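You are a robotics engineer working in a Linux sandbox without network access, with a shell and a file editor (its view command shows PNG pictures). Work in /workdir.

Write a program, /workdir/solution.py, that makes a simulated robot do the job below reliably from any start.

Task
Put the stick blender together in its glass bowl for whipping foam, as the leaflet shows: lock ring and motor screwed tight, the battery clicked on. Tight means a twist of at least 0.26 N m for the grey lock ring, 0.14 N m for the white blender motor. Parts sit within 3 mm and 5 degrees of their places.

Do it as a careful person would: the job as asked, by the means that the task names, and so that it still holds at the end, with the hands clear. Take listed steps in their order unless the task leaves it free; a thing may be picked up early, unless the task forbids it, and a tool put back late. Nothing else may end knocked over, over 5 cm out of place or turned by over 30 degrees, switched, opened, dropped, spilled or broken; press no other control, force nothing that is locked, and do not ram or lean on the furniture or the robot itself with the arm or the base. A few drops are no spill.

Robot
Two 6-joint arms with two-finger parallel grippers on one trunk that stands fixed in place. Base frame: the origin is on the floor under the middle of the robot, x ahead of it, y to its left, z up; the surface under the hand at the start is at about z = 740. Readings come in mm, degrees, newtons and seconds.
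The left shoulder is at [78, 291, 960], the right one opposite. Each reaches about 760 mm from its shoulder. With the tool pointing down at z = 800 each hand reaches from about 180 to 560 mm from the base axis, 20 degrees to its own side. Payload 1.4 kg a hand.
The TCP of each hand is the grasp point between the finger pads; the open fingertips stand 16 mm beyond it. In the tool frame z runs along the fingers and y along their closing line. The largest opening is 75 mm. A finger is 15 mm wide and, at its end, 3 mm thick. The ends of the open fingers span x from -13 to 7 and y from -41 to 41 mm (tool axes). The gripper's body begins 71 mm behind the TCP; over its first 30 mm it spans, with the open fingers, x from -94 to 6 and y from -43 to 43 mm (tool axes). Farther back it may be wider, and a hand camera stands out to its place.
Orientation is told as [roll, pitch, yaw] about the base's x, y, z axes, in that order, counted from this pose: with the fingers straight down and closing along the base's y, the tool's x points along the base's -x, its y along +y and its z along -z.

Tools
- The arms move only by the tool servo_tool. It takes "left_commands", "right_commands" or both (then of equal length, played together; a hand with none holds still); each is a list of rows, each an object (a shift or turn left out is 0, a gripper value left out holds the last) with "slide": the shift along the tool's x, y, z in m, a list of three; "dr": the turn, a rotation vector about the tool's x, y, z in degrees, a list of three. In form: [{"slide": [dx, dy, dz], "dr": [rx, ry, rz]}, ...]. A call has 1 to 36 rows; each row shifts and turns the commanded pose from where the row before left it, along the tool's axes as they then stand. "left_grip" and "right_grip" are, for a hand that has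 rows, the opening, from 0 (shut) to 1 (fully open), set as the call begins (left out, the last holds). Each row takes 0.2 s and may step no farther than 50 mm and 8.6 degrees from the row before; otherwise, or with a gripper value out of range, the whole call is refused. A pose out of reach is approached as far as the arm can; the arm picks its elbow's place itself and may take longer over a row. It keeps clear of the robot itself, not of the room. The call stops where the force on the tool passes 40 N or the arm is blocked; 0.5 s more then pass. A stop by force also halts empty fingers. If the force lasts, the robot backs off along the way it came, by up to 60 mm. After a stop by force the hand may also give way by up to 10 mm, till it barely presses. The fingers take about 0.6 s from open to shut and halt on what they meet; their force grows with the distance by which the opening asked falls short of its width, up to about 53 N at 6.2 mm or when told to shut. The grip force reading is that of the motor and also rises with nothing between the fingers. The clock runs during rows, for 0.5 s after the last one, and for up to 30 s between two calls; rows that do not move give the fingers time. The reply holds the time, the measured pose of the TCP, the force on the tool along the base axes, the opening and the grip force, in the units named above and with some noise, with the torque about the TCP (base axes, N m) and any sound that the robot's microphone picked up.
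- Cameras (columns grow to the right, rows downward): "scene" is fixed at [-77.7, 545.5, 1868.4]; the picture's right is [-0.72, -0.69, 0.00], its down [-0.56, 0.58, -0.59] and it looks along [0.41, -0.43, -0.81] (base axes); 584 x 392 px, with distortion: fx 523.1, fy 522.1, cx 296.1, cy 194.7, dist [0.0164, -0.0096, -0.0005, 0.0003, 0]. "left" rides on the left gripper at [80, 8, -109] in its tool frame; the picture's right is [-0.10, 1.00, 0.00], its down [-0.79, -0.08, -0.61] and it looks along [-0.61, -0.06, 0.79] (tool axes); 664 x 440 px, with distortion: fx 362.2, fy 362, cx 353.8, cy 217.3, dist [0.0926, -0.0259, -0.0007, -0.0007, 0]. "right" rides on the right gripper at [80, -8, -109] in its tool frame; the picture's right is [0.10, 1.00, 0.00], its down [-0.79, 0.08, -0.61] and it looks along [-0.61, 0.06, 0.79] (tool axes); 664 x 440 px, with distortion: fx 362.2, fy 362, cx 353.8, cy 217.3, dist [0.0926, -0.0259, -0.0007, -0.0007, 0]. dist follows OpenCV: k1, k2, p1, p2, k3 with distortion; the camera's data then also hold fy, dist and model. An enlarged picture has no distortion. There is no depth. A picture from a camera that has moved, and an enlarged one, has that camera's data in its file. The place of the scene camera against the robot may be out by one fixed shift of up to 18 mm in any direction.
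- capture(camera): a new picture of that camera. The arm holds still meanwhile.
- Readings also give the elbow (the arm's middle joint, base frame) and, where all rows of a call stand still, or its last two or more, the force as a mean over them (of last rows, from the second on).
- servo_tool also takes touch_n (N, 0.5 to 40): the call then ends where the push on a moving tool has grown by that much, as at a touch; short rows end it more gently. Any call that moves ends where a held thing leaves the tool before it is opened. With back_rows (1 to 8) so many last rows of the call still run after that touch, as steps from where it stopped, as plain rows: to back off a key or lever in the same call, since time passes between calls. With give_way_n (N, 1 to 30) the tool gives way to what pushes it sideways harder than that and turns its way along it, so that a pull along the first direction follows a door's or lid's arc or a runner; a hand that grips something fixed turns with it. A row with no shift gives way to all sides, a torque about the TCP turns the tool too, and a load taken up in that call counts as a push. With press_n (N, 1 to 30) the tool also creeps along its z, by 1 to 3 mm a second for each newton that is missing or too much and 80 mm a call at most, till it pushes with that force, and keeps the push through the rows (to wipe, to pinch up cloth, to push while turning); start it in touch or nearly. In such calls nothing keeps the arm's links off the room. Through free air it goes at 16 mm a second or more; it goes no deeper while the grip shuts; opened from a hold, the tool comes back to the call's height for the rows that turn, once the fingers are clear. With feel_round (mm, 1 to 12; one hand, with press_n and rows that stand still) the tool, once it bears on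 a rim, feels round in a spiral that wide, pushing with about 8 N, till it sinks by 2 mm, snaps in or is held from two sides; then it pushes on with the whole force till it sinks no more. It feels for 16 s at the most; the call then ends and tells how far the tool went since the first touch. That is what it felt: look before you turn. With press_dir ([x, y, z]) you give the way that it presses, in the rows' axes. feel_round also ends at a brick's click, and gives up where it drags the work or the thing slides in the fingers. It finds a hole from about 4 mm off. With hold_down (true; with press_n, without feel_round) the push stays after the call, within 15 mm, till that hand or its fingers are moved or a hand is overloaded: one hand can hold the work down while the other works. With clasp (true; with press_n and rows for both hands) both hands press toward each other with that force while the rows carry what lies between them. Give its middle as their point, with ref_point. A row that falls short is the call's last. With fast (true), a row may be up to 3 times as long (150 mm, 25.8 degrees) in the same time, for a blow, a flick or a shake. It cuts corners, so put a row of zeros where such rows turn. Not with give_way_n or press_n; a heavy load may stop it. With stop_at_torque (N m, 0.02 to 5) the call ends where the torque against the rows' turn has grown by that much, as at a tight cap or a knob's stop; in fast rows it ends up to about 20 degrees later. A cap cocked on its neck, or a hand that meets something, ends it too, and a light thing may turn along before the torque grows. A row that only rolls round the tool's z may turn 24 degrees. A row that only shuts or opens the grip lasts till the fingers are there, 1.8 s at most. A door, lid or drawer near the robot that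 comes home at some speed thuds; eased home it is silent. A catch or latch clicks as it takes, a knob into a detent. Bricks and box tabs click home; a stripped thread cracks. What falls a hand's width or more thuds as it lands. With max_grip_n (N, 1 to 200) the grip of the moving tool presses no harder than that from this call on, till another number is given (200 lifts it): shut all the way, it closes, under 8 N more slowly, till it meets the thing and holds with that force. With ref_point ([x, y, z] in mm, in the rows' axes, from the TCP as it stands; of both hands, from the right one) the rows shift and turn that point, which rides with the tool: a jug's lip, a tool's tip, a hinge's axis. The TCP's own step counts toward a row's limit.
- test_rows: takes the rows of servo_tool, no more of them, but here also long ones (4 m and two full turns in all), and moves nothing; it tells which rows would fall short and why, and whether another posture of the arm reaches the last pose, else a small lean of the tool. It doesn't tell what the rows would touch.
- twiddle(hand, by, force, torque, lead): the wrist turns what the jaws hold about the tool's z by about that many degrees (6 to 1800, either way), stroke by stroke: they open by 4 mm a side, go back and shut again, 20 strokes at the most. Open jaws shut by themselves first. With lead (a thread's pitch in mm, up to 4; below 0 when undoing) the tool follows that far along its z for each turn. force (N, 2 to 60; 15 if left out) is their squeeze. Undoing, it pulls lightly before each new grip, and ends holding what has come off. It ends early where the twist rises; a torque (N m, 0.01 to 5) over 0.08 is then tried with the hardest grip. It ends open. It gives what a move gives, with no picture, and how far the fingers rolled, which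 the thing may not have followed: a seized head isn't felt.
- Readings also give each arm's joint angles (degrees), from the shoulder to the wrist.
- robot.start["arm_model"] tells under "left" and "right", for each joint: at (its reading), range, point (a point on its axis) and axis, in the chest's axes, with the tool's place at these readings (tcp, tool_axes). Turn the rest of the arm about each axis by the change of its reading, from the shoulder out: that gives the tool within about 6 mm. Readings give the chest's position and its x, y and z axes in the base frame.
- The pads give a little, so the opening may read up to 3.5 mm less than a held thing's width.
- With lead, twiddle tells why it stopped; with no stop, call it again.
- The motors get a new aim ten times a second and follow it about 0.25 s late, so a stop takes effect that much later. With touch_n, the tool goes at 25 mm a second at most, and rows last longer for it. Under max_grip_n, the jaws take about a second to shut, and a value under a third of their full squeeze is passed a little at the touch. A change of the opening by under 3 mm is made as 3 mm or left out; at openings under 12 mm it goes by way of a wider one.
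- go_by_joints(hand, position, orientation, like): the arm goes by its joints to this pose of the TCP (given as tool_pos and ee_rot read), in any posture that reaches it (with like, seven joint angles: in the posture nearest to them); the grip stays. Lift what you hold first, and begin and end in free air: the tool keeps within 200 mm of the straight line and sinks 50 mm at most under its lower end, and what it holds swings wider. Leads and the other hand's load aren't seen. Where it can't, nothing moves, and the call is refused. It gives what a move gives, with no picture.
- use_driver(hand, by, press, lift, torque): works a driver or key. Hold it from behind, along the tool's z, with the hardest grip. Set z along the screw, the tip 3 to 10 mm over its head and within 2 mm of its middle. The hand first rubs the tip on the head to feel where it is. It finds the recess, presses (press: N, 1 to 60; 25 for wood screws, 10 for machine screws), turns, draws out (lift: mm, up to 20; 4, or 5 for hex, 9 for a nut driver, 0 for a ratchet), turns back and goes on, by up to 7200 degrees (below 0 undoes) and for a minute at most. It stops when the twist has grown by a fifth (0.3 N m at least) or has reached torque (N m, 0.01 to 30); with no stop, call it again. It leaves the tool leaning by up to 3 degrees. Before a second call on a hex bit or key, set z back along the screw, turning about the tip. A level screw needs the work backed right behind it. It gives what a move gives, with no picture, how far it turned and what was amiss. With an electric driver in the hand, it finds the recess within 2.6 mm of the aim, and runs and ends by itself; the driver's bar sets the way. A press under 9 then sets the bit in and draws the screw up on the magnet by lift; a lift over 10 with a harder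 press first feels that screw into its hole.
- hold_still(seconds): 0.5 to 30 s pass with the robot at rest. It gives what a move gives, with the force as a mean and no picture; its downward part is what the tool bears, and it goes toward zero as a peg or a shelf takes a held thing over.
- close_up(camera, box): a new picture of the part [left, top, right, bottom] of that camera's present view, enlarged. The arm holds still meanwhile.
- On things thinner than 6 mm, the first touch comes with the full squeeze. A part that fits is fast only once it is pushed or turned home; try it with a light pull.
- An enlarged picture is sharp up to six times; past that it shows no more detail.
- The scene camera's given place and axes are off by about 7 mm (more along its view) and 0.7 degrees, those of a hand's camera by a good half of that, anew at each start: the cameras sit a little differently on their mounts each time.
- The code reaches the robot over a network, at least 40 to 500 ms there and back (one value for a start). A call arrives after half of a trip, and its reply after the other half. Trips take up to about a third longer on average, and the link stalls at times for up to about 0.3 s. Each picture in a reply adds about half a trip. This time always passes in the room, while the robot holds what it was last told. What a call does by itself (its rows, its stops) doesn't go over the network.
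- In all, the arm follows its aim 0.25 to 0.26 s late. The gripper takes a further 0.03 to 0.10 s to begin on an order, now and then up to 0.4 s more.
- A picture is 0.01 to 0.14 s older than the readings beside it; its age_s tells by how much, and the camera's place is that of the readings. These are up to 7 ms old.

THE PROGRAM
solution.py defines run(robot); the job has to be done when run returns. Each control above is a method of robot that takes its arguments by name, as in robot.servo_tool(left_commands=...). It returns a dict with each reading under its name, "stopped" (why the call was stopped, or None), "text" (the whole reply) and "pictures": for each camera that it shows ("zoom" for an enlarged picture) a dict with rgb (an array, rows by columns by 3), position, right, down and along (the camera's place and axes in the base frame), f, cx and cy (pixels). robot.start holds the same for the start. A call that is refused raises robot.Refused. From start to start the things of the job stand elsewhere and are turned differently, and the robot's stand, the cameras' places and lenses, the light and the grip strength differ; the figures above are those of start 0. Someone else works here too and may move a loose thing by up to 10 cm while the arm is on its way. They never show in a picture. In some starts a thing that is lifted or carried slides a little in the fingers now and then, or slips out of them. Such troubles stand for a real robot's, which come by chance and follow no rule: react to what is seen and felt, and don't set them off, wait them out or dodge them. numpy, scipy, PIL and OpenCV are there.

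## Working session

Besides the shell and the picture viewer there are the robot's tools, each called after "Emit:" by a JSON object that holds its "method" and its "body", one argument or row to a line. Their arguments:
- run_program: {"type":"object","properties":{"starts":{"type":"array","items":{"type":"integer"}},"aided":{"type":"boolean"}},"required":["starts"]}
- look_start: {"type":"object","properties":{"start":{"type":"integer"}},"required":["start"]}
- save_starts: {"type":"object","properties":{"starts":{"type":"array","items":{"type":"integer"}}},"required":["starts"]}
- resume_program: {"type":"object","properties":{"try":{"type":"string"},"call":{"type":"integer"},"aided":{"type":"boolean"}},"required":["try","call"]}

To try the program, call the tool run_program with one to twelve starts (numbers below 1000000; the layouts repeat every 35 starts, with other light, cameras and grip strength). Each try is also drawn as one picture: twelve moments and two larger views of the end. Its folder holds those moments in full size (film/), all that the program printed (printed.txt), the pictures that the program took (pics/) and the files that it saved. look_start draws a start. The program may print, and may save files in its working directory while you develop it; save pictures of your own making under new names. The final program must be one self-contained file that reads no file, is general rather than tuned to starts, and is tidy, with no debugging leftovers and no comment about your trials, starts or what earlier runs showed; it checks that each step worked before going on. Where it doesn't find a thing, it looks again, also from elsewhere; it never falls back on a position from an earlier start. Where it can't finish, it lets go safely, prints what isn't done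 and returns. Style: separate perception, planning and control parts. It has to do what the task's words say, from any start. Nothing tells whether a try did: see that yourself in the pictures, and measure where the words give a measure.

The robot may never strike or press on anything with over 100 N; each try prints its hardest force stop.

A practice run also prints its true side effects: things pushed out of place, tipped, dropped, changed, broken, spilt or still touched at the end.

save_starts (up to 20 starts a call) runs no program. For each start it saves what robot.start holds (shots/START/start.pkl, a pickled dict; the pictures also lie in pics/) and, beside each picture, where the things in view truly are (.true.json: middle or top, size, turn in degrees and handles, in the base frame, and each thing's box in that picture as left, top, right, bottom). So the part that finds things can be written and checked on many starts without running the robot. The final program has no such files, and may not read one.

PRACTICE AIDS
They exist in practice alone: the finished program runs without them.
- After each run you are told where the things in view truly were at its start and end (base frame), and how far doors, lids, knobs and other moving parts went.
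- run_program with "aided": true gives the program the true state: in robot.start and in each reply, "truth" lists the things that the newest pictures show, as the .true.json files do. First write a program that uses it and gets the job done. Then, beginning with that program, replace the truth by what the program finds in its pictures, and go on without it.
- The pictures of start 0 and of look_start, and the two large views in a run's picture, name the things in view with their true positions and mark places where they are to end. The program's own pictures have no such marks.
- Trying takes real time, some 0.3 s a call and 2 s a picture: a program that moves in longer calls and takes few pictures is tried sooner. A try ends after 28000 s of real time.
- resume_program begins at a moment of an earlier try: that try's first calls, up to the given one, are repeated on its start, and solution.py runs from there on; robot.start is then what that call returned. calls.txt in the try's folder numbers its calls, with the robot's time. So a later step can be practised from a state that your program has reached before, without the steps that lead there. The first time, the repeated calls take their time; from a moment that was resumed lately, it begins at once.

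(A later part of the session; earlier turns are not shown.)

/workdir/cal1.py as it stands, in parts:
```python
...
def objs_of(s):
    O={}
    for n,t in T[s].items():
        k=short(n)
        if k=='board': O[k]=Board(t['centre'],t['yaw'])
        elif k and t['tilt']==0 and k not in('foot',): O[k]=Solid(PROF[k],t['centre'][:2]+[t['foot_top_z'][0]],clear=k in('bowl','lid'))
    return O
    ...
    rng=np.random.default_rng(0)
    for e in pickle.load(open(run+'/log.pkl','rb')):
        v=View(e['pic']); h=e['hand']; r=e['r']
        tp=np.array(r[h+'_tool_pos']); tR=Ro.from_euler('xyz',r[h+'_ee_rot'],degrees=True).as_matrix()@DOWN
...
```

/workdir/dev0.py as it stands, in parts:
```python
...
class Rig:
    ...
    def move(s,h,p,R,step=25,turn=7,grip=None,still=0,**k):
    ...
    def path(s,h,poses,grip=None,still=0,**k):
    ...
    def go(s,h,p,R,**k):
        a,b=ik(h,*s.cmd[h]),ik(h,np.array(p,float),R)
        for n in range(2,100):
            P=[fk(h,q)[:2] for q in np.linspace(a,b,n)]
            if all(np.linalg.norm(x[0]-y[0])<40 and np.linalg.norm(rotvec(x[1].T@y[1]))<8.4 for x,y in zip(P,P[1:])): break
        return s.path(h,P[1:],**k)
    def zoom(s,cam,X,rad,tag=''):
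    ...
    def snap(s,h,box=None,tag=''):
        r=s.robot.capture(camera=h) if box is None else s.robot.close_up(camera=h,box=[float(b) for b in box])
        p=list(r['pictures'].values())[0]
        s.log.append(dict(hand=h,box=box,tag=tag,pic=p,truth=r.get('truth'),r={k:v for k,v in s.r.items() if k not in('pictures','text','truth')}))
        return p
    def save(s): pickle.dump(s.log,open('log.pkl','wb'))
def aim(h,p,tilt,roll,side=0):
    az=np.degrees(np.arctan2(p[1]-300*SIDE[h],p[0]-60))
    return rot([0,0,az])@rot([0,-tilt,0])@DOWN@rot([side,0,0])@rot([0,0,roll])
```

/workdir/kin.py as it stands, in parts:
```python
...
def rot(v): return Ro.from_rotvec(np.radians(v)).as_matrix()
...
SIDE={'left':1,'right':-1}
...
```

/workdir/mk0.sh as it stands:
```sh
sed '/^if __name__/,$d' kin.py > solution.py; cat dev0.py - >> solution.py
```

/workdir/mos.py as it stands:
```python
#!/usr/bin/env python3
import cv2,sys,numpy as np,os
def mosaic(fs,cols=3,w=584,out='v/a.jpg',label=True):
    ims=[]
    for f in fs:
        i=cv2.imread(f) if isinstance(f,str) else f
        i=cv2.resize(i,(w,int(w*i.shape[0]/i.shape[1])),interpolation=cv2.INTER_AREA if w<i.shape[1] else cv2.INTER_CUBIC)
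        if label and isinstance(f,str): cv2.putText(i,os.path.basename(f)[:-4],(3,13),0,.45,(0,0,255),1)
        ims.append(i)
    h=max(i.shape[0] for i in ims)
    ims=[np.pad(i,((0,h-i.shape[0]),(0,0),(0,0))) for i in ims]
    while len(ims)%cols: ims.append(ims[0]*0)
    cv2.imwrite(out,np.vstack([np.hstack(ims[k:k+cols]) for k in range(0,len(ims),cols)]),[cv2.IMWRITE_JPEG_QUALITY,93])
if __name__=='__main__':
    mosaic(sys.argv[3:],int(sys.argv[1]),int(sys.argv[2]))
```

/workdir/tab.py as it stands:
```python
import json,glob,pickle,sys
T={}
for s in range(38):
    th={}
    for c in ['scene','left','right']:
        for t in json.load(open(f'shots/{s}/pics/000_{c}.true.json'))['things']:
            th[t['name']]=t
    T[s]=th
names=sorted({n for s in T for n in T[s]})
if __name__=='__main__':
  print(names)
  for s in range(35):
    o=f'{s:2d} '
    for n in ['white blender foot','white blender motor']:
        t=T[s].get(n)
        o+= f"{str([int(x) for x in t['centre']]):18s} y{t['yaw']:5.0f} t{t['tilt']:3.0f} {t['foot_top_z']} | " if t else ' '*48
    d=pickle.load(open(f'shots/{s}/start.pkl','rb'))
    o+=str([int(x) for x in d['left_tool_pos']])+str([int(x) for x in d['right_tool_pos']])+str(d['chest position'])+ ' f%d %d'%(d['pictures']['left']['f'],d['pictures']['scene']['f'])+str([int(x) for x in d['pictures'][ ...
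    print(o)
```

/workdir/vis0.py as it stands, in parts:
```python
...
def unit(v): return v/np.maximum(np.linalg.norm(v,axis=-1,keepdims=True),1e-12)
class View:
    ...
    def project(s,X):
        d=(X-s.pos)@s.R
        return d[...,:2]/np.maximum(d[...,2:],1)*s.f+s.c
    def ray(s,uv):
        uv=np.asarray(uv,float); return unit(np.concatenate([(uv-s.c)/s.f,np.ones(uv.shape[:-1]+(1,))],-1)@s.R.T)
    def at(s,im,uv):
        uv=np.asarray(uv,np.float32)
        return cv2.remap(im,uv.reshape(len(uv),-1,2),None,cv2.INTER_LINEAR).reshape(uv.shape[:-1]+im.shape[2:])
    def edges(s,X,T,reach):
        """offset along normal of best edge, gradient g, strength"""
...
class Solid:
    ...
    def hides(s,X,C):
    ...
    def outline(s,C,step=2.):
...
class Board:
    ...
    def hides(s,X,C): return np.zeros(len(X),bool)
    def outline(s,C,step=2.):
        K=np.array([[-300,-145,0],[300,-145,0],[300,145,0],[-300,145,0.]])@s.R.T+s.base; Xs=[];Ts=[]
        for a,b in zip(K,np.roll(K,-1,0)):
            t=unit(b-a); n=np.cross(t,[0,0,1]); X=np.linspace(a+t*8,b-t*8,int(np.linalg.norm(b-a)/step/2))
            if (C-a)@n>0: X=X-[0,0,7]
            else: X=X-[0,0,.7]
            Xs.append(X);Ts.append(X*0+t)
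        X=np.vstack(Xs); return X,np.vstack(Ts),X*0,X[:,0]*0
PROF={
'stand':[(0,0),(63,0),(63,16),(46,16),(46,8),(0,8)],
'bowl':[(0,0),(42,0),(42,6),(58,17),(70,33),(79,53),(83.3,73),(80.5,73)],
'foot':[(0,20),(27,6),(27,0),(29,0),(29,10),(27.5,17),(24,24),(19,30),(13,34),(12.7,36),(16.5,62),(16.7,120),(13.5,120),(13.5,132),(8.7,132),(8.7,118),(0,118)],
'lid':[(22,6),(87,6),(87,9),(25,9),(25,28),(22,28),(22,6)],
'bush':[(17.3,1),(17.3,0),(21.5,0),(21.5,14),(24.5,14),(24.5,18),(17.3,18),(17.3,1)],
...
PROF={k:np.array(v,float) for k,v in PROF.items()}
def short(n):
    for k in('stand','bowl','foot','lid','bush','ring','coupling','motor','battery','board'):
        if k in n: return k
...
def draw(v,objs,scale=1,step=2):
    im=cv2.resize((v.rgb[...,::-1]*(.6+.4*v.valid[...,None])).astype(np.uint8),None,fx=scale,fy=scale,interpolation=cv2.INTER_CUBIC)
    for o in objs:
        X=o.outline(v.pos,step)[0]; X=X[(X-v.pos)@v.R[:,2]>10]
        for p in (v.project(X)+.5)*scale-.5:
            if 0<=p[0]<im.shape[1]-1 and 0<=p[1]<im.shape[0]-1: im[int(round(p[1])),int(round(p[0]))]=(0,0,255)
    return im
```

View /workdir/v/a.jpg

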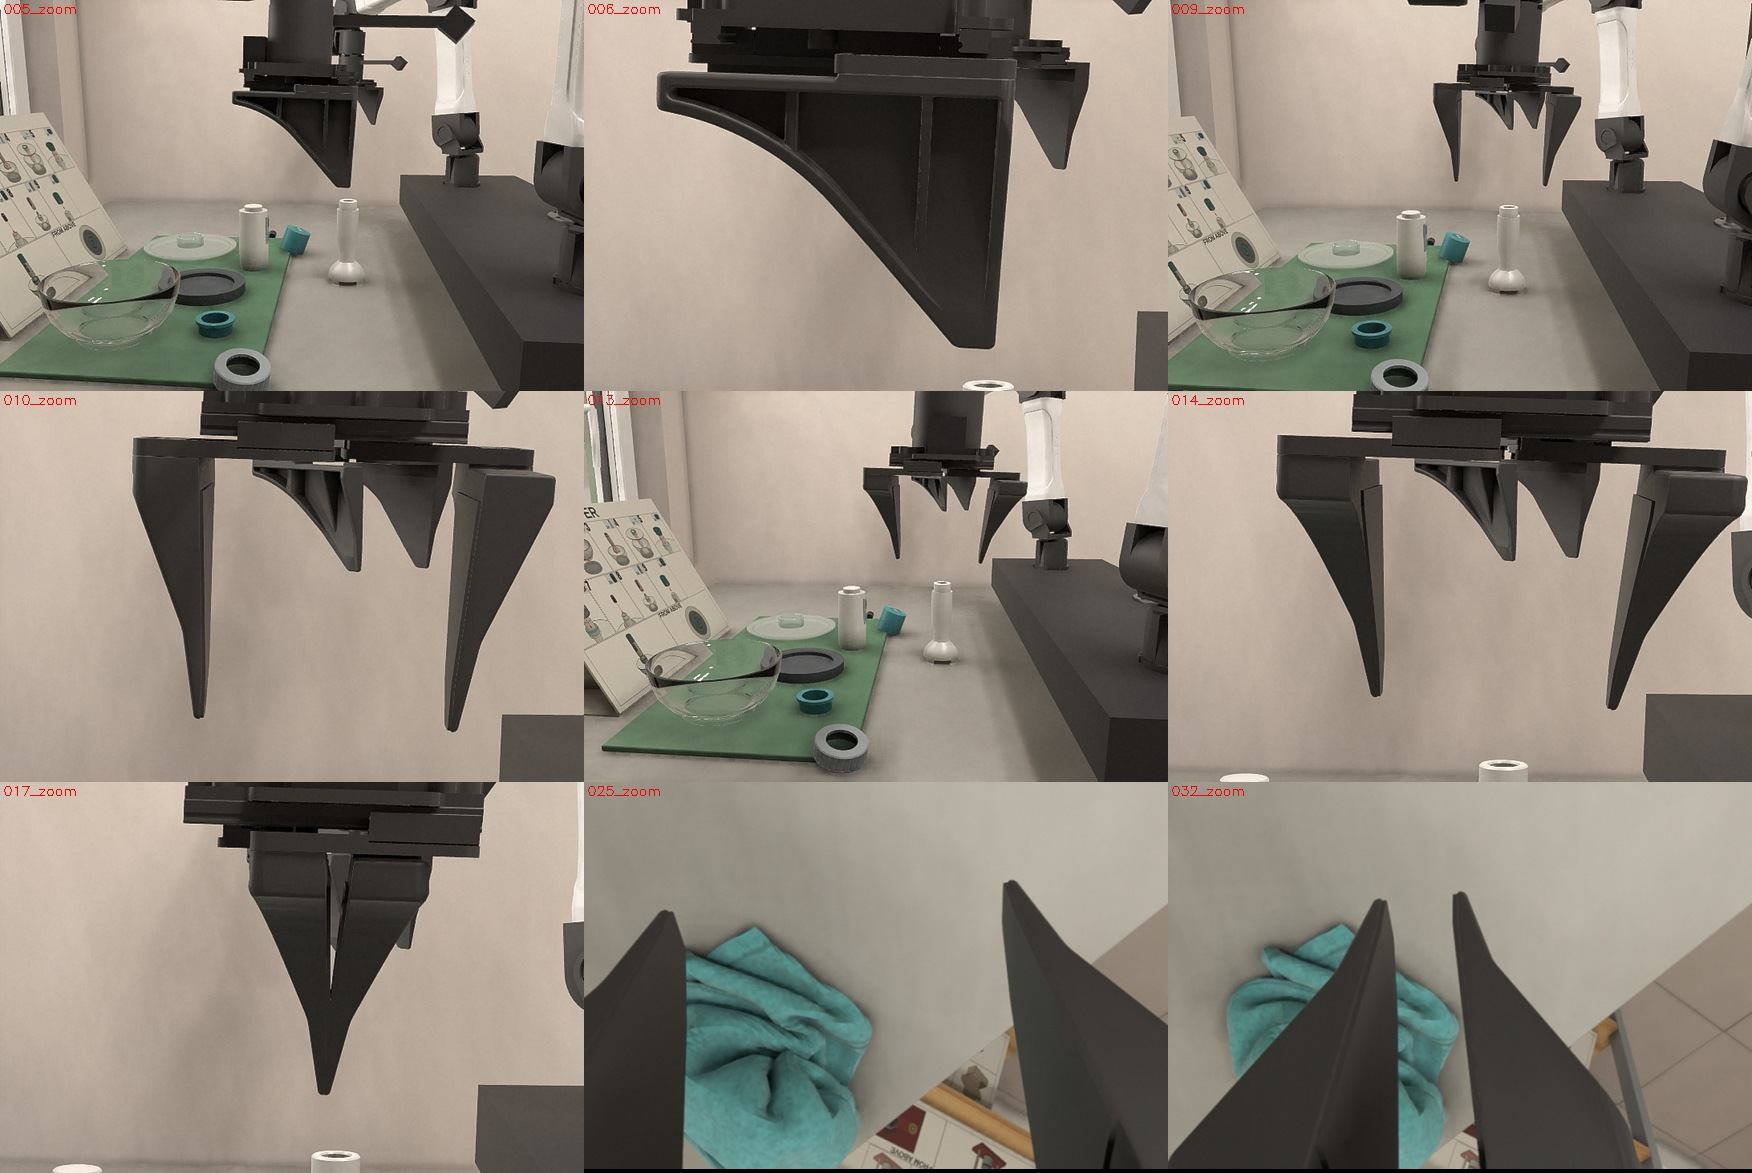

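```bash
cd /workdir
(python3 cal1.py runs/007_start3 & python3 cal1.py runs/007_start4; wait) && python3 cal2.py runs/007_start{3,4}; python3 -c "
import pickle,numpy as np
from kin import *
np.set_printoptions(precision=1,suppress=True,linewidth=200,sign=' ')
for r in pickle.load(open('runs/007_start4/cal.pkl','rb')):
  if r['h']=='left' and r['sc']>.38:
    A=rot([0,0,-r['q'][0]])
    print(np.delete(r['q'],2).astype(int),r['tp'].astype(int),'armframe',r['dp']@A,r['dr']@A,'%.2f %.1f'%(r['sc'],r['sd'][:3].max()))
"
```

```text
[-43   7  96  75  90   0] [ 249  480  980] armframe [-4.7 -7.3  2.5] [ 0.9  3.9 -1.3] 0.86 10.1
[-43   7  96  75  90   0] [ 250  480  980] armframe [-0.7  3.7  8.2] [-0.2  6.  -1.7] 0.59 5.3
[-43   7  96  75  90   0] [ 249  480  980] armframe [-3.3 -7.3  5.5] [ 0.8  4.5 -1.6] 0.76 4.2
[ 19   5  94  56  86 -82] [  438   203  1015] armframe [-4.1  2.8 -5.7] [ 2.4  3.3 -0.9] 0.46 0.6
[ 18 -10 120  39  61 -13] [ 324  137  977] armframe [-2.1  8.  -6. ] [ 2.5  4.  -0.5] 0.43 0.9
[ 25  17  91  45 108 -90] [ 502  194  991] armframe [ 0.9  5.5 -4.4] [ 1.5  4.7 -1. ] 0.51 0.6
[ 15  25  83  57  76 -93] [ 488  186  935] armframe [-0.9  5.5 -2.1] [ 2.   3.7 -1.1] 0.42 0.4
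[  18   25   72   61   85 -100] [  521   179  1003] armframe [-1.5  4.2 -5.9] [ 1.8  4.1 -1.1] 0.47 0.5
[ 31  -3 121  24 113 -72] [ 427  199  990] armframe [-1.7  4.6 -9. ] [ 2.3  4.5 -0.5] 0.52 0.9
[ 27  20  71  80  98   9] [  378   154  1019] armframe [-3.5  5.3  1.5] [ 2.3  4.5 -1.6] 0.46 0.5
[ 10  38  61  59  76  43] [ 522  141  956] armframe [-7.2  4.  -6.2] [ 2.5  3.3 -0.8] 0.40 0.5
[ 37  20  95  57 111 -34] [ 391  155  933] armframe [-1.9  8.6  1.2] [ 1.9  4.8 -1.2] 0.47 0.6
[  4  21  78  67  78   4] [ 431  234  984] armframe [-2.8  3.1 -0.7] [ 2.2  3.8 -1.3] 0.43 0.4
[ -3   5 130   4  55  62] [ 427  193  926] armframe [  2.    0.  -10.8] [ 2.   4.1 -0.6] 0.46 0.6
[ 36  -8 115  38 101 -65] [  384   153  1006] armframe [-4.1  6.6 -9.6] [ 2.5  4.2 -0.6] 0.50 0.8
[-7 21 85 66 63 49] [ 434  246  982] armframe [-1.5 -0.  -1.9] [ 1.5  3.6 -1.6] 0.47 0.6
[ 24  29  82  32  63  48] [466  -1 962] armframe [-0.2  5.7 -8.5] [ 2.7  5.1 -0.3] 0.42 0.7
[ 15  37  65  70  82  68] [ 472  124  941] armframe [-3.4  5.1 -1.3] [ 1.6  4.3 -1.7] 0.53 0.5
[ 21  -3 110  48  59 -20] [ 327  121  986] armframe [-2.   8.8 -6.9] [ 2.6  3.7 -0.4] 0.41 0.8
[ 31  -1 110  41  90  88] [ 366   64  989] armframe [ -5.    9.3 -10.4] [ 2.   4.8 -1. ] 0.52 0.8
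[   4    4  130    5   54   76] [ 414  138  946] armframe [  2.7   3.7 -13.2] [ 2.1  3.9 -0.6] 0.55 0.8
[  31   29   63   68  101   21] [ 441   90  999] armframe [-6.9  6.7 -4. ] [ 2.4  4.6 -0.9] 0.40 0.4Traceback (most recent call last):
  File "/workdir/cal1.py", line 31, in <module>
    tp=np.array(r[h+'_tool_pos']); tR=Ro.from_euler('xyz',r[h+'_ee_rot'],degrees=True).as_matrix()@DOWN
                ~^^^^^^^^^^^^^^^
KeyError: 'scene_tool_pos'
Traceback (most recent call last):
  File "/workdir/cal2.py", line 18, in <module>
    res=pickle.load(open(run+'/cal.pkl','rb'))
                    ~~~~^^^^^^^^^^^^^^^^^^^^^
FileNotFoundError: [Errno 2] No such file or directory: 'runs/007_start3/cal.pkl'
```

```bash
cd /workdir && sed -i "s/        v=View(e\['pic'\]); h=e\['hand'\]; r=e\['r'\]/        v=View(e['pic']); h=e['hand']; r=e['r']\n        if h=='scene' or e['tag']: continue/" cal1.py && python3 cal1.py runs/007_start3; sh mk0.sh <<'E'
def run(robot):
    g=Rig(robot)
    for h in SIDE:
        p=np.array([130,520*SIDE[h],1000.]); g.go(h,p,aim(h,p,10,0))
        for w in (75,45,15):
            g.move(h,*g.cmd[h],grip=w,still=4); g.snap(h,[160,110,550,370],tag='f')
    g.snap('scene')
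    for t in g.log[-1]['truth']:
        if 'size' in t and 'board' not in t['name']: g.zoom('scene',t['centre'],max(t['size'])*.58,t['name'])
    g.save()
E
```

```text
(no output)
```

Emit:
{"method": "run_program", "body": {
  "starts": [2,3,14,21,24,28,32],
  "aided": true
}}

```text
start 2: the program ran to its end; ended at 19 s after 24 calls; force stops 0; side effects: none; picture: runs/008_start2/film.png
truly, at the start (base frame, mm): bowl stand middle [631.0, -27.0, 756.0], turned 81.0 degrees; small glass bowl middle [620.0, 151.0, 784.0], turned 98.0 degrees; white blender foot middle [327.0, -42.0, 763.0], turned -114.0 degrees; clear splash lid middle [620.0, -218.0, 762.0], turned -87.0 degrees; teal shaft bush middle [460.0, 145.0, 757.0], turned -87.0 degrees; black drive coupling middle [472.0, -250.0, 760.0], turned 17.0 degrees; grey lock ring middle [383.0, 238.0, 754.0], turned 167.0 degrees; white blender motor middle [442.0, -112.0, 772.0], turned 39.0 degrees; teal battery pack middle [418.0, -199.0, 767.0], turned 75.0 degrees; green parts board middle [566.0, -25.0, 744.0], turned -87.0 degrees
truly, at the end (base frame, mm): bowl stand middle [631.0, -27.0, 756.0], turned 81.0 degrees; small glass bowl middle [620.0, 151.0, 784.0], turned 98.0 degrees; white blender foot middle [327.0, -42.0, 763.0], turned -114.0 degrees; clear splash lid middle [620.0, -218.0, 762.0], turned -87.0 degrees; teal shaft bush middle [460.0, 145.0, 757.0], turned -87.0 degrees; black drive coupling middle [472.0, -250.0, 760.0], turned 17.0 degrees; grey lock ring middle [383.0, 238.0, 754.0], turned 167.0 degrees; white blender motor middle [442.0, -112.0, 772.0], turned 39.0 degrees; teal battery pack middle [418.0, -199.0, 767.0], turned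 75.0 degrees

start 3: the program ran to its end; ended at 19 s after 24 calls; force stops 0; side effects: none; picture: runs/008_start3/film.png
truly, at the start (base frame, mm): bowl stand middle [500.0, 48.0, 756.0], turned 2.0 degrees; small glass bowl middle [575.0, 215.0, 784.0], turned -90.0 degrees; white blender foot middle [285.0, -49.0, 806.0], turned 140.0 degrees; clear splash lid middle [575.0, -175.0, 762.0], turned -90.0 degrees; teal shaft bush middle [452.0, 192.0, 757.0], turned -90.0 degrees; black drive coupling middle [433.0, -300.0, 748.0], turned -180.0 degrees; grey lock ring middle [399.0, 311.0, 756.0], turned -91.0 degrees; white blender motor middle [440.0, -75.0, 802.0], turned -90.0 degrees; teal battery pack middle [378.0, -195.0, 768.0], turned 121.0 degrees; green parts board middle [530.0, 20.0, 744.0], turned -90.0 degrees
truly, at the end (base frame, mm): bowl stand middle [500.0, 48.0, 756.0], turned 2.0 degrees; small glass bowl middle [575.0, 215.0, 784.0], turned -90.0 degrees; white blender foot middle [285.0, -49.0, 806.0], turned 140.0 degrees; clear splash lid middle [575.0, -175.0, 762.0], turned -90.0 degrees; teal shaft bush middle [452.0, 192.0, 757.0], turned -90.0 degrees; black drive coupling middle [433.0, -300.0, 748.0], turned -180.0 degrees; grey lock ring middle [399.0, 311.0, 756.0], turned -91.0 degrees; white blender motor middle [440.0, -75.0, 802.0], turned -90.0 degrees; teal battery pack middle [378.0, -195.0, 768.0], turned 121.0 degrees

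start 14: the program ran to its end; ended at 17 s after 24 calls; force stops 0; side effects: none; picture: runs/008_start14/film.png
truly, at the start (base frame, mm): bowl stand middle [584.0, 67.0, 756.0], turned 57.0 degrees; small glass bowl middle [575.0, 265.0, 784.0], turned -90.0 degrees; white blender foot middle [300.0, -68.0, 763.0], turned -52.0 degrees; clear splash lid middle [575.0, -125.0, 762.0], turned -90.0 degrees; teal shaft bush middle [420.0, 283.0, 757.0], turned 48.0 degrees; black drive coupling middle [461.0, -160.0, 760.0], turned -60.0 degrees; grey lock ring middle [420.0, 392.0, 755.0], turned -60.0 degrees; white blender motor middle [314.0, 29.0, 764.0], turned -123.0 degrees; teal battery pack middle [433.0, -105.0, 769.0], turned -90.0 degrees; green parts board middle [530.0, 70.0, 744.0], turned -90.0 degrees
truly, at the end (base frame, mm): bowl stand middle [584.0, 67.0, 756.0], turned 57.0 degrees; small glass bowl middle [575.0, 265.0, 784.0], turned -90.0 degrees; white blender foot middle [300.0, -68.0, 763.0], turned -52.0 degrees; clear splash lid middle [575.0, -125.0, 762.0], turned -90.0 degrees; teal shaft bush middle [420.0, 283.0, 757.0], turned 48.0 degrees; black drive coupling middle [461.0, -160.0, 760.0], turned -60.0 degrees; grey lock ring middle [420.0, 392.0, 755.0], turned -60.0 degrees; white blender motor middle [314.0, 29.0, 764.0], turned -123.0 degrees; teal battery pack middle [433.0, -105.0, 769.0], turned -90.0 degrees

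start 21: the program ran to its end; ended at 17 s after 24 calls; force stops 0; side effects: none; picture: runs/008_start21/film.png
truly, at the start (base frame, mm): bowl stand middle [635.0, 44.0, 756.0], turned 11.0 degrees; small glass bowl middle [625.0, 215.0, 784.0], turned -90.0 degrees; white blender foot middle [476.0, -20.0, 814.0], turned -17.0 degrees; clear splash lid middle [625.0, -175.0, 762.0], turned -90.0 degrees; teal shaft bush middle [457.0, 235.0, 757.0], turned 28.0 degrees; grey lock ring middle [479.0, 343.0, 754.0], turned 17.0 degrees; white blender motor middle [316.0, 81.0, 764.0], turned 7.0 degrees; teal battery pack middle [483.0, -155.0, 769.0], turned -90.0 degrees; green parts board middle [580.0, 20.0, 744.0], turned -90.0 degrees
truly, at the end (base frame, mm): bowl stand middle [635.0, 44.0, 756.0], turned 11.0 degrees; small glass bowl middle [625.0, 215.0, 784.0], turned -90.0 degrees; white blender foot middle [476.0, -20.0, 814.0], turned -17.0 degrees; clear splash lid middle [625.0, -175.0, 762.0], turned -90.0 degrees; teal shaft bush middle [457.0, 235.0, 757.0], turned 28.0 degrees; black drive coupling middle [507.0, -229.0, 760.0], turned 109.0 degrees; grey lock ring middle [479.0, 343.0, 754.0], turned 17.0 degrees; white blender motor middle [316.0, 81.0, 764.0], turned 7.0 degrees; teal battery pack middle [483.0, -155.0, 769.0], turned -90.0 degrees

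start 24: the program ran to its end; ended at 22 s after 24 calls; force stops 0; side effects: none; picture: runs/008_start24/film.png
truly, at the start (base frame, mm): bowl stand middle [593.0, -96.0, 756.0], turned -91.0 degrees; small glass bowl middle [625.0, 115.0, 784.0], turned -90.0 degrees; white blender foot middle [403.0, 38.0, 806.0], turned 41.0 degrees; clear splash lid middle [625.0, -275.0, 762.0], turned -90.0 degrees; teal shaft bush middle [480.0, 121.0, 757.0], turned 95.0 degrees; black drive coupling middle [412.0, -283.0, 748.0], turned 90.0 degrees; grey lock ring middle [410.0, 281.0, 750.0], turned 167.0 degrees; white blender motor middle [457.0, -136.0, 772.0], turned 64.0 degrees; teal battery pack middle [483.0, -255.0, 769.0], turned -90.0 degrees; green parts board middle [580.0, -80.0, 744.0], turned -90.0 degrees
truly, at the end (base frame, mm): bowl stand middle [593.0, -96.0, 756.0], turned -91.0 degrees; small glass bowl middle [625.0, 115.0, 784.0], turned -90.0 degrees; white blender foot middle [403.0, 38.0, 806.0], turned 41.0 degrees; clear splash lid middle [625.0, -275.0, 762.0], turned -90.0 degrees; teal shaft bush middle [480.0, 121.0, 757.0], turned 95.0 degrees; grey lock ring middle [410.0, 281.0, 750.0], turned 167.0 degrees; white blender motor middle [457.0, -136.0, 772.0], turned 64.0 degrees; teal battery pack middle [483.0, -255.0, 769.0], turned -90.0 degrees

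start 28: the program ran to its end; ended at 21 s after 24 calls; force stops 0; side effects: none; picture: runs/008_start28/film.png
truly, at the start (base frame, mm): bowl stand middle [528.0, -6.0, 756.0], turned -93.0 degrees; small glass bowl middle [578.0, 187.0, 784.0], turned -93.0 degrees; white blender foot middle [385.0, -23.0, 814.0], turned -14.0 degrees; clear splash lid middle [559.0, -202.0, 762.0], turned -93.0 degrees; teal shaft bush middle [428.0, 198.0, 757.0], turned 122.0 degrees; black drive coupling middle [436.0, -234.0, 760.0], turned -180.0 degrees; grey lock ring middle [442.0, 316.0, 755.0], turned 51.0 degrees; white blender motor middle [409.0, 80.0, 772.0], turned -51.0 degrees; teal battery pack middle [418.0, -176.0, 769.0], turned -93.0 degrees; green parts board middle [523.0, -5.0, 744.0], turned -93.0 degrees; teal t-shirt middle [510.0, 543.0, 772.0], its own corners (two of the hem, then the upper outer ends) [[515.0, 464.0, 741.0], [507.0, 536.0, 741.0], [609.0, 593.0, 741.0], [434.0, 488.0, 741.0]], the middle of its top edge [533.0, 627.0, 745.0], 20% lying open
truly, at the end (base frame, mm): bowl stand middle [528.0, -6.0, 756.0], turned -93.0 degrees; small glass bowl middle [578.0, 187.0, 784.0], turned -93.0 degrees; white blender foot middle [385.0, -23.0, 814.0], turned -14.0 degrees; clear splash lid middle [559.0, -202.0, 762.0], turned -93.0 degrees; teal shaft bush middle [428.0, 198.0, 757.0], turned 122.0 degrees; grey lock ring middle [442.0, 316.0, 755.0], turned 51.0 degrees; white blender motor middle [409.0, 80.0, 772.0], turned -51.0 degrees; teal battery pack middle [418.0, -176.0, 769.0], turned -93.0 degrees; teal t-shirt middle [510.0, 543.0, 772.0], its own corners (two of the hem, then the upper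 outer ends) [[515.0, 464.0, 741.0], [507.0, 536.0, 741.0], [609.0, 593.0, 741.0], [434.0, 488.0, 741.0]], the middle of its top edge [533.0, 627.0, 745.0], 20% lying open

start 32: the program ran to its end; ended at 17 s after 24 calls; force stops 0; side effects: none; picture: runs/008_start32/film.png
truly, at the start (base frame, mm): bowl stand middle [532.0, -120.0, 756.0], turned -89.0 degrees; small glass bowl middle [581.0, 59.0, 784.0], turned 6.0 degrees; white blender foot middle [400.0, -141.0, 814.0], turned 117.0 degrees; clear splash lid middle [575.0, -314.0, 762.0], turned -89.0 degrees; teal shaft bush middle [427.0, 53.0, 757.0], turned -89.0 degrees; black drive coupling middle [445.0, -346.0, 760.0], turned 148.0 degrees; grey lock ring middle [395.0, 150.0, 758.0], turned -152.0 degrees; white blender motor middle [439.0, -217.0, 802.0], turned -89.0 degrees; teal battery pack middle [387.0, -347.0, 769.0], turned 174.0 degrees; teal t-shirt middle [511.0, 443.0, 772.0], its own corners (two of the hem, then the upper outer ends) [[515.0, 364.0, 741.0], [507.0, 436.0, 741.0], [609.0, 492.0, 741.0], [434.0, 388.0, 741.0]], the middle of its top edge [534.0, 527.0, 745.0], 20% lying open
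truly, at the end (base frame, mm): bowl stand middle [532.0, -120.0, 756.0], turned -89.0 degrees; small glass bowl middle [581.0, 59.0, 784.0], turned 6.0 degrees; white blender foot middle [400.0, -141.0, 814.0], turned 117.0 degrees; clear splash lid middle [575.0, -314.0, 762.0], turned -89.0 degrees; teal shaft bush middle [427.0, 53.0, 757.0], turned -89.0 degrees; black drive coupling middle [445.0, -346.0, 760.0], turned 148.0 degrees; grey lock ring middle [395.0, 150.0, 758.0], turned -152.0 degrees; white blender motor middle [439.0, -217.0, 802.0], turned -89.0 degrees; teal battery pack middle [387.0, -347.0, 769.0], turned 174.0 degrees; teal t-shirt middle [511.0, 443.0, 772.0], its own corners (two of the hem, then the upper outer ends) [[515.0, 364.0, 741.0], [507.0, 436.0, 741.0], [609.0, 492.0, 741.0], [434.0, 388.0, 741.0]], the middle of its top edge [534.0, 527.0, 745.0], 20% lying open
```

```bash
cd /workdir && cat > shape.py <<'E'
import pickle,sys,glob,os
from vis0 import *
from mos import mosaic
np.set_printoptions(precision=2,suppress=True,linewidth=200)
HT={'stand':16,'bowl':73,'foot':132,'lid':28,'bush':18,'ring':20,'coupling':24,'motor':108,'battery':42}
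def shift_search(v,o,rad):
    X,T,_,_=o.outline(v.pos,3); uv=v.project(X); t=unit(v.project(X+T*.1)-uv); n=t[:,::-1]*[-1,1]
    k=np.arange(-rad,rad+1,2.); S=np.stack(np.meshgrid(k,k),-1).reshape(-1,2); P=uv[:,None]+S
    gx=cv2.GaussianBlur(v.gx,(0,0),1.5);gy=cv2.GaussianBlur(v.gy,(0,0),1.5)
    G=np.linalg.norm(v.at(gx,P)*n[:,None,:1]+v.at(gy,P)*n[:,None,1:],axis=-1); sc=(G/(G+.02)).mean(0)
    return S[sc.argmax()],sc.max()
def fitobj(v,o,reaches=(12,8,6,4,3,2,2)):
    for reach in reaches:
        X,T,_,_=o.outline(v.pos,1.5); off,g,w=v.edges(X,T,reach); c=o.base+o.axis*o.h/2
        J=np.c_[g,np.cross(X-c,g)*np.pi/180]; d=np.zeros(6)
        for it in range(5):
            W=w/(1+((off-J@d)/(reach/3))**2)**2
            d=np.linalg.solve(J.T@(J*W[:,None])+np.diag([10]*3+[.05]*3)*reach**2,J.T@(W*off))
        o.axis=rot(d[3:])@o.axis; o.base=c+d[:3]-o.axis*o.h/2
    return W.mean()
def load():
    R=[]
    for run in sorted(glob.glob('runs/008_*')):
        items=[]
        for e in pickle.load(open(run+'/log.pkl','rb')):
            if e['hand']!='scene': continue
            if not e['tag']: tr={t['name']:t for t in e['truth']}; continue
            t=tr[e['tag']]; k=short(e['tag']); v=View(e['pic'])
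            o=Solid(PROF[k],np.array(t['centre'])-[0,0,HT[k]/2],clear=k in('bowl','lid')); o.h=HT[k]; o.k=k; o.t=t
            if t['tilt']==0: o.base[2]=t['foot_top_z'][0]
            items.append((v,o))
        v,o=[i for i in items if i[1].k=='bush'][0]
        s,_=shift_search(v,o,90); a=unit(o.base-v.pos); b=v.ray(v.project(o.base)+s); Q=rot(np.degrees(np.cross(b,a)))
        for v,o in items: v.R=Q@v.R
        A=[];B=[]
        for v,o in items:
            if o.t['tilt']==0 and o.k not in('bowl','coupling'):
                s,_=shift_search(v,o,24); A.append(unit(o.base-v.pos));B.append(v.ray(v.project(o.base)+s))
        Q=Ro.align_vectors(A,B)[0].as_matrix()
        for v,o in items:
            v.R=Q@v.R
            if o.t['tilt']:
                best=(0,)
                for az in range(0,360,15):
                    o.axis=rot([0,0,az])@rot([0,o.t['tilt'],0])@[0,0,1]; o.base=np.array(o.t['centre'])-o.axis*o.h/2
                    sc=fitobj(v,o)
                    if sc>best[0]: best=sc,o.base,o.axis
                _,o.base,o.axis=best
        R.append(items)
    return R
if os.path.exists('v/shape.pkl'): R=pickle.load(open('v/shape.pkl','rb'))
else: R=load(); pickle.dump(R,open('v/shape.pkl','wb'))
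for items in R:
    for v,o in items: o.prof=PROF[o.k]
P0={k:p.copy() for k,p in PROF.items()}
n=0; si={}
for k,p in PROF.items(): si[k]=n; n+=2*len(p)
for items in R:
    ci=n;n+=6
    for v,o in items: v.i=ci; o.i=n; n+=6
for reach in (10,8,6,5,4,4,3,3,2,2,2,1.5):
    H=np.zeros((n,n)); b=np.zeros(n)
    def add(idx,J,e,W): H[np.ix_(idx,idx)]+=J.T@(J*W[:,None]); b[idx]+=J.T@(W*e)
    for items in R:
        for v,o in items:
            X,T,rad,idx=o.outline(v.pos,1.)
            ok=~np.any([p.hides(X,v.pos) for _,p in items if p is not o],0); X,T,rad,idx=X[ok],T[ok],rad[ok],idx[ok]
            c=o.base+o.axis*o.h/2; m=len(o.prof)
            if len(X):
                off,g,w=v.edges(X,T,reach)
                hat=np.maximum(0,1-abs(idx[:,None]-np.arange(m)))
                Js=np.stack([hat*(g*rad).sum(1)[:,None],hat*(g@o.axis)[:,None]],-1).reshape(len(X),-1)
                J=np.c_[-g,-np.cross(X-v.pos,g)*np.pi/180,g,np.cross(X-c,g)*np.pi/180,Js]
                add(np.r_[v.i:v.i+6,o.i:o.i+6,si[o.k]:si[o.k]+2*m],J,off,w/(1+(off/(reach/2))**2)**2/reach)
            up=o.t['tilt']==0; tc=np.array(o.t['centre'])
            if up: tc[2]=o.t['foot_top_z'][0]+o.h/2
            add(np.r_[o.i:o.i+6],np.eye(6),np.r_[tc-c,np.degrees(np.cross(o.axis,[0,0,1]))*up],np.array([30,30,1e4,1e5,1e5,1e5] if up else [30,30,30,1,1,1.]))
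    for k,p in PROF.items():
        m=len(p); I=np.eye(2*m); ix=np.r_[si[k]:si[k]+2*m]; e=(P0[k]-p).ravel()
        add(ix,I,e,np.where(P0[k].ravel()==0,1e4,1.))
        D=I[2:]-I[:-2]; add(ix,D,D@e,np.where(D@P0[k].ravel()==0,1e4,.5))
        t=unit(np.diff(P0[k],axis=0))
        for i in range(1,m-1):
            if t[i-1]@t[i]>.87: add(ix[2*i:2*i+2],t[i][None],t[i][None]@e[2*i:2*i+2],np.array([30.]))
    d=np.linalg.solve(H+1e-3*np.eye(n),b)
    for k,p in PROF.items(): p+=d[si[k]:si[k]+p.size].reshape(-1,2)
    for items in R:
        for v,o in items:
            v.pos=v.pos+d[v.i:v.i+3]; v.R=rot(d[v.i+3:v.i+6])@v.R
            c=o.base+o.axis*o.h/2+d[o.i:o.i+3]; o.axis=rot(d[o.i+3:o.i+6])@o.axis; o.base=c-o.axis*o.h/2
for k,p in PROF.items(): print(f"'{k}':",str([tuple(x) for x in (p.round(2)+0).tolist()]).replace(' ','')+',')
print([ (it[0][0].pos-it[0][0].pos0).round().tolist() for it in R])
for k in HT:
    mosaic([draw(v,[o],1,2.5) for items in R for v,o in items if o.k==k][:6],3,584,f'v/{k}.jpg')
pick=[(0,'foot'),(0,'motor'),(2,'foot'),(3,'foot'),(3,'motor'),(4,'coupling'),(4,'lid'),(3,'bowl'),(4,'stand'),(3,'ring'),(6,'coupling'),(6,'battery')]
mosaic([draw(v,[o],1,2.5) for i,k in pick for v,o in R[i] if o.k==k],3,584)
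E
time python3 shape.py
```

```text
'stand': [(0.0,0.0),(62.62,0.01),(62.63,15.45),(45.96,15.44),(45.96,8.59),(0.0,8.59)],
'bowl': [(0.0,0.0),(42.07,0.0),(42.07,5.83),(58.46,16.72),(71.14,32.51),(79.0,52.99),(83.47,72.35),(80.56,72.35)],
'foot': [(0.0,20.11),(27.64,6.32),(27.64,0.0),(28.9,0.0),(28.9,10.03),(27.53,17.06),(23.42,23.49),(18.37,29.08),(12.69,34.1),(11.08,36.24),(16.95,62.1),(17.08,118.18),(14.06,118.18),(14.07,131.18),(8.05,131.18),(8.05,117.84),(0.0,117.84)],
'lid': [(21.91,6.56),(86.73,6.56),(86.74,9.52),(24.85,9.52),(24.85,26.42),(21.91,26.42),(21.92,5.47)],
'bush': [(17.85,1.0),(17.85,0.0),(21.17,0.0),(21.17,13.85),(24.54,13.85),(24.54,17.92),(17.36,17.92),(17.36,0.97)],
'ring': [(17.57,17.26),(17.57,16.28),(25.57,16.28),(25.57,0.0),(29.64,0.0),(29.63,18.1),(28.47,19.69),(17.74,19.69),(17.74,17.4)],
'coupling': [(0.0,0.0),(7.35,0.0),(7.35,23.53),(0.0,23.53)],
'motor': [(0.0,12.11),(14.12,12.11),(14.12,0.0),(20.97,0.0),(24.36,14.01),(24.06,54.96),(23.15,84.92),(23.52,99.87),(15.06,99.87),(15.06,106.89),(0.0,106.89)],
'battery': [(0.0,8.0),(15.49,8.0),(15.49,0.0),(23.41,0.0),(23.42,40.46),(12.01,41.9),(0.0,42.13)],
[[-13.0, 9.0, -2.0], [-0.0, 6.0, -12.0], [-14.0, 4.0, 1.0], [-5.0, 1.0, -14.0], [15.0, -4.0, 6.0], [6.0, 1.0, -6.0], [-1.0, 8.0, 2.0]]
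real	0m11.469s
user	0m14.466s
sys	0m0.924s
```

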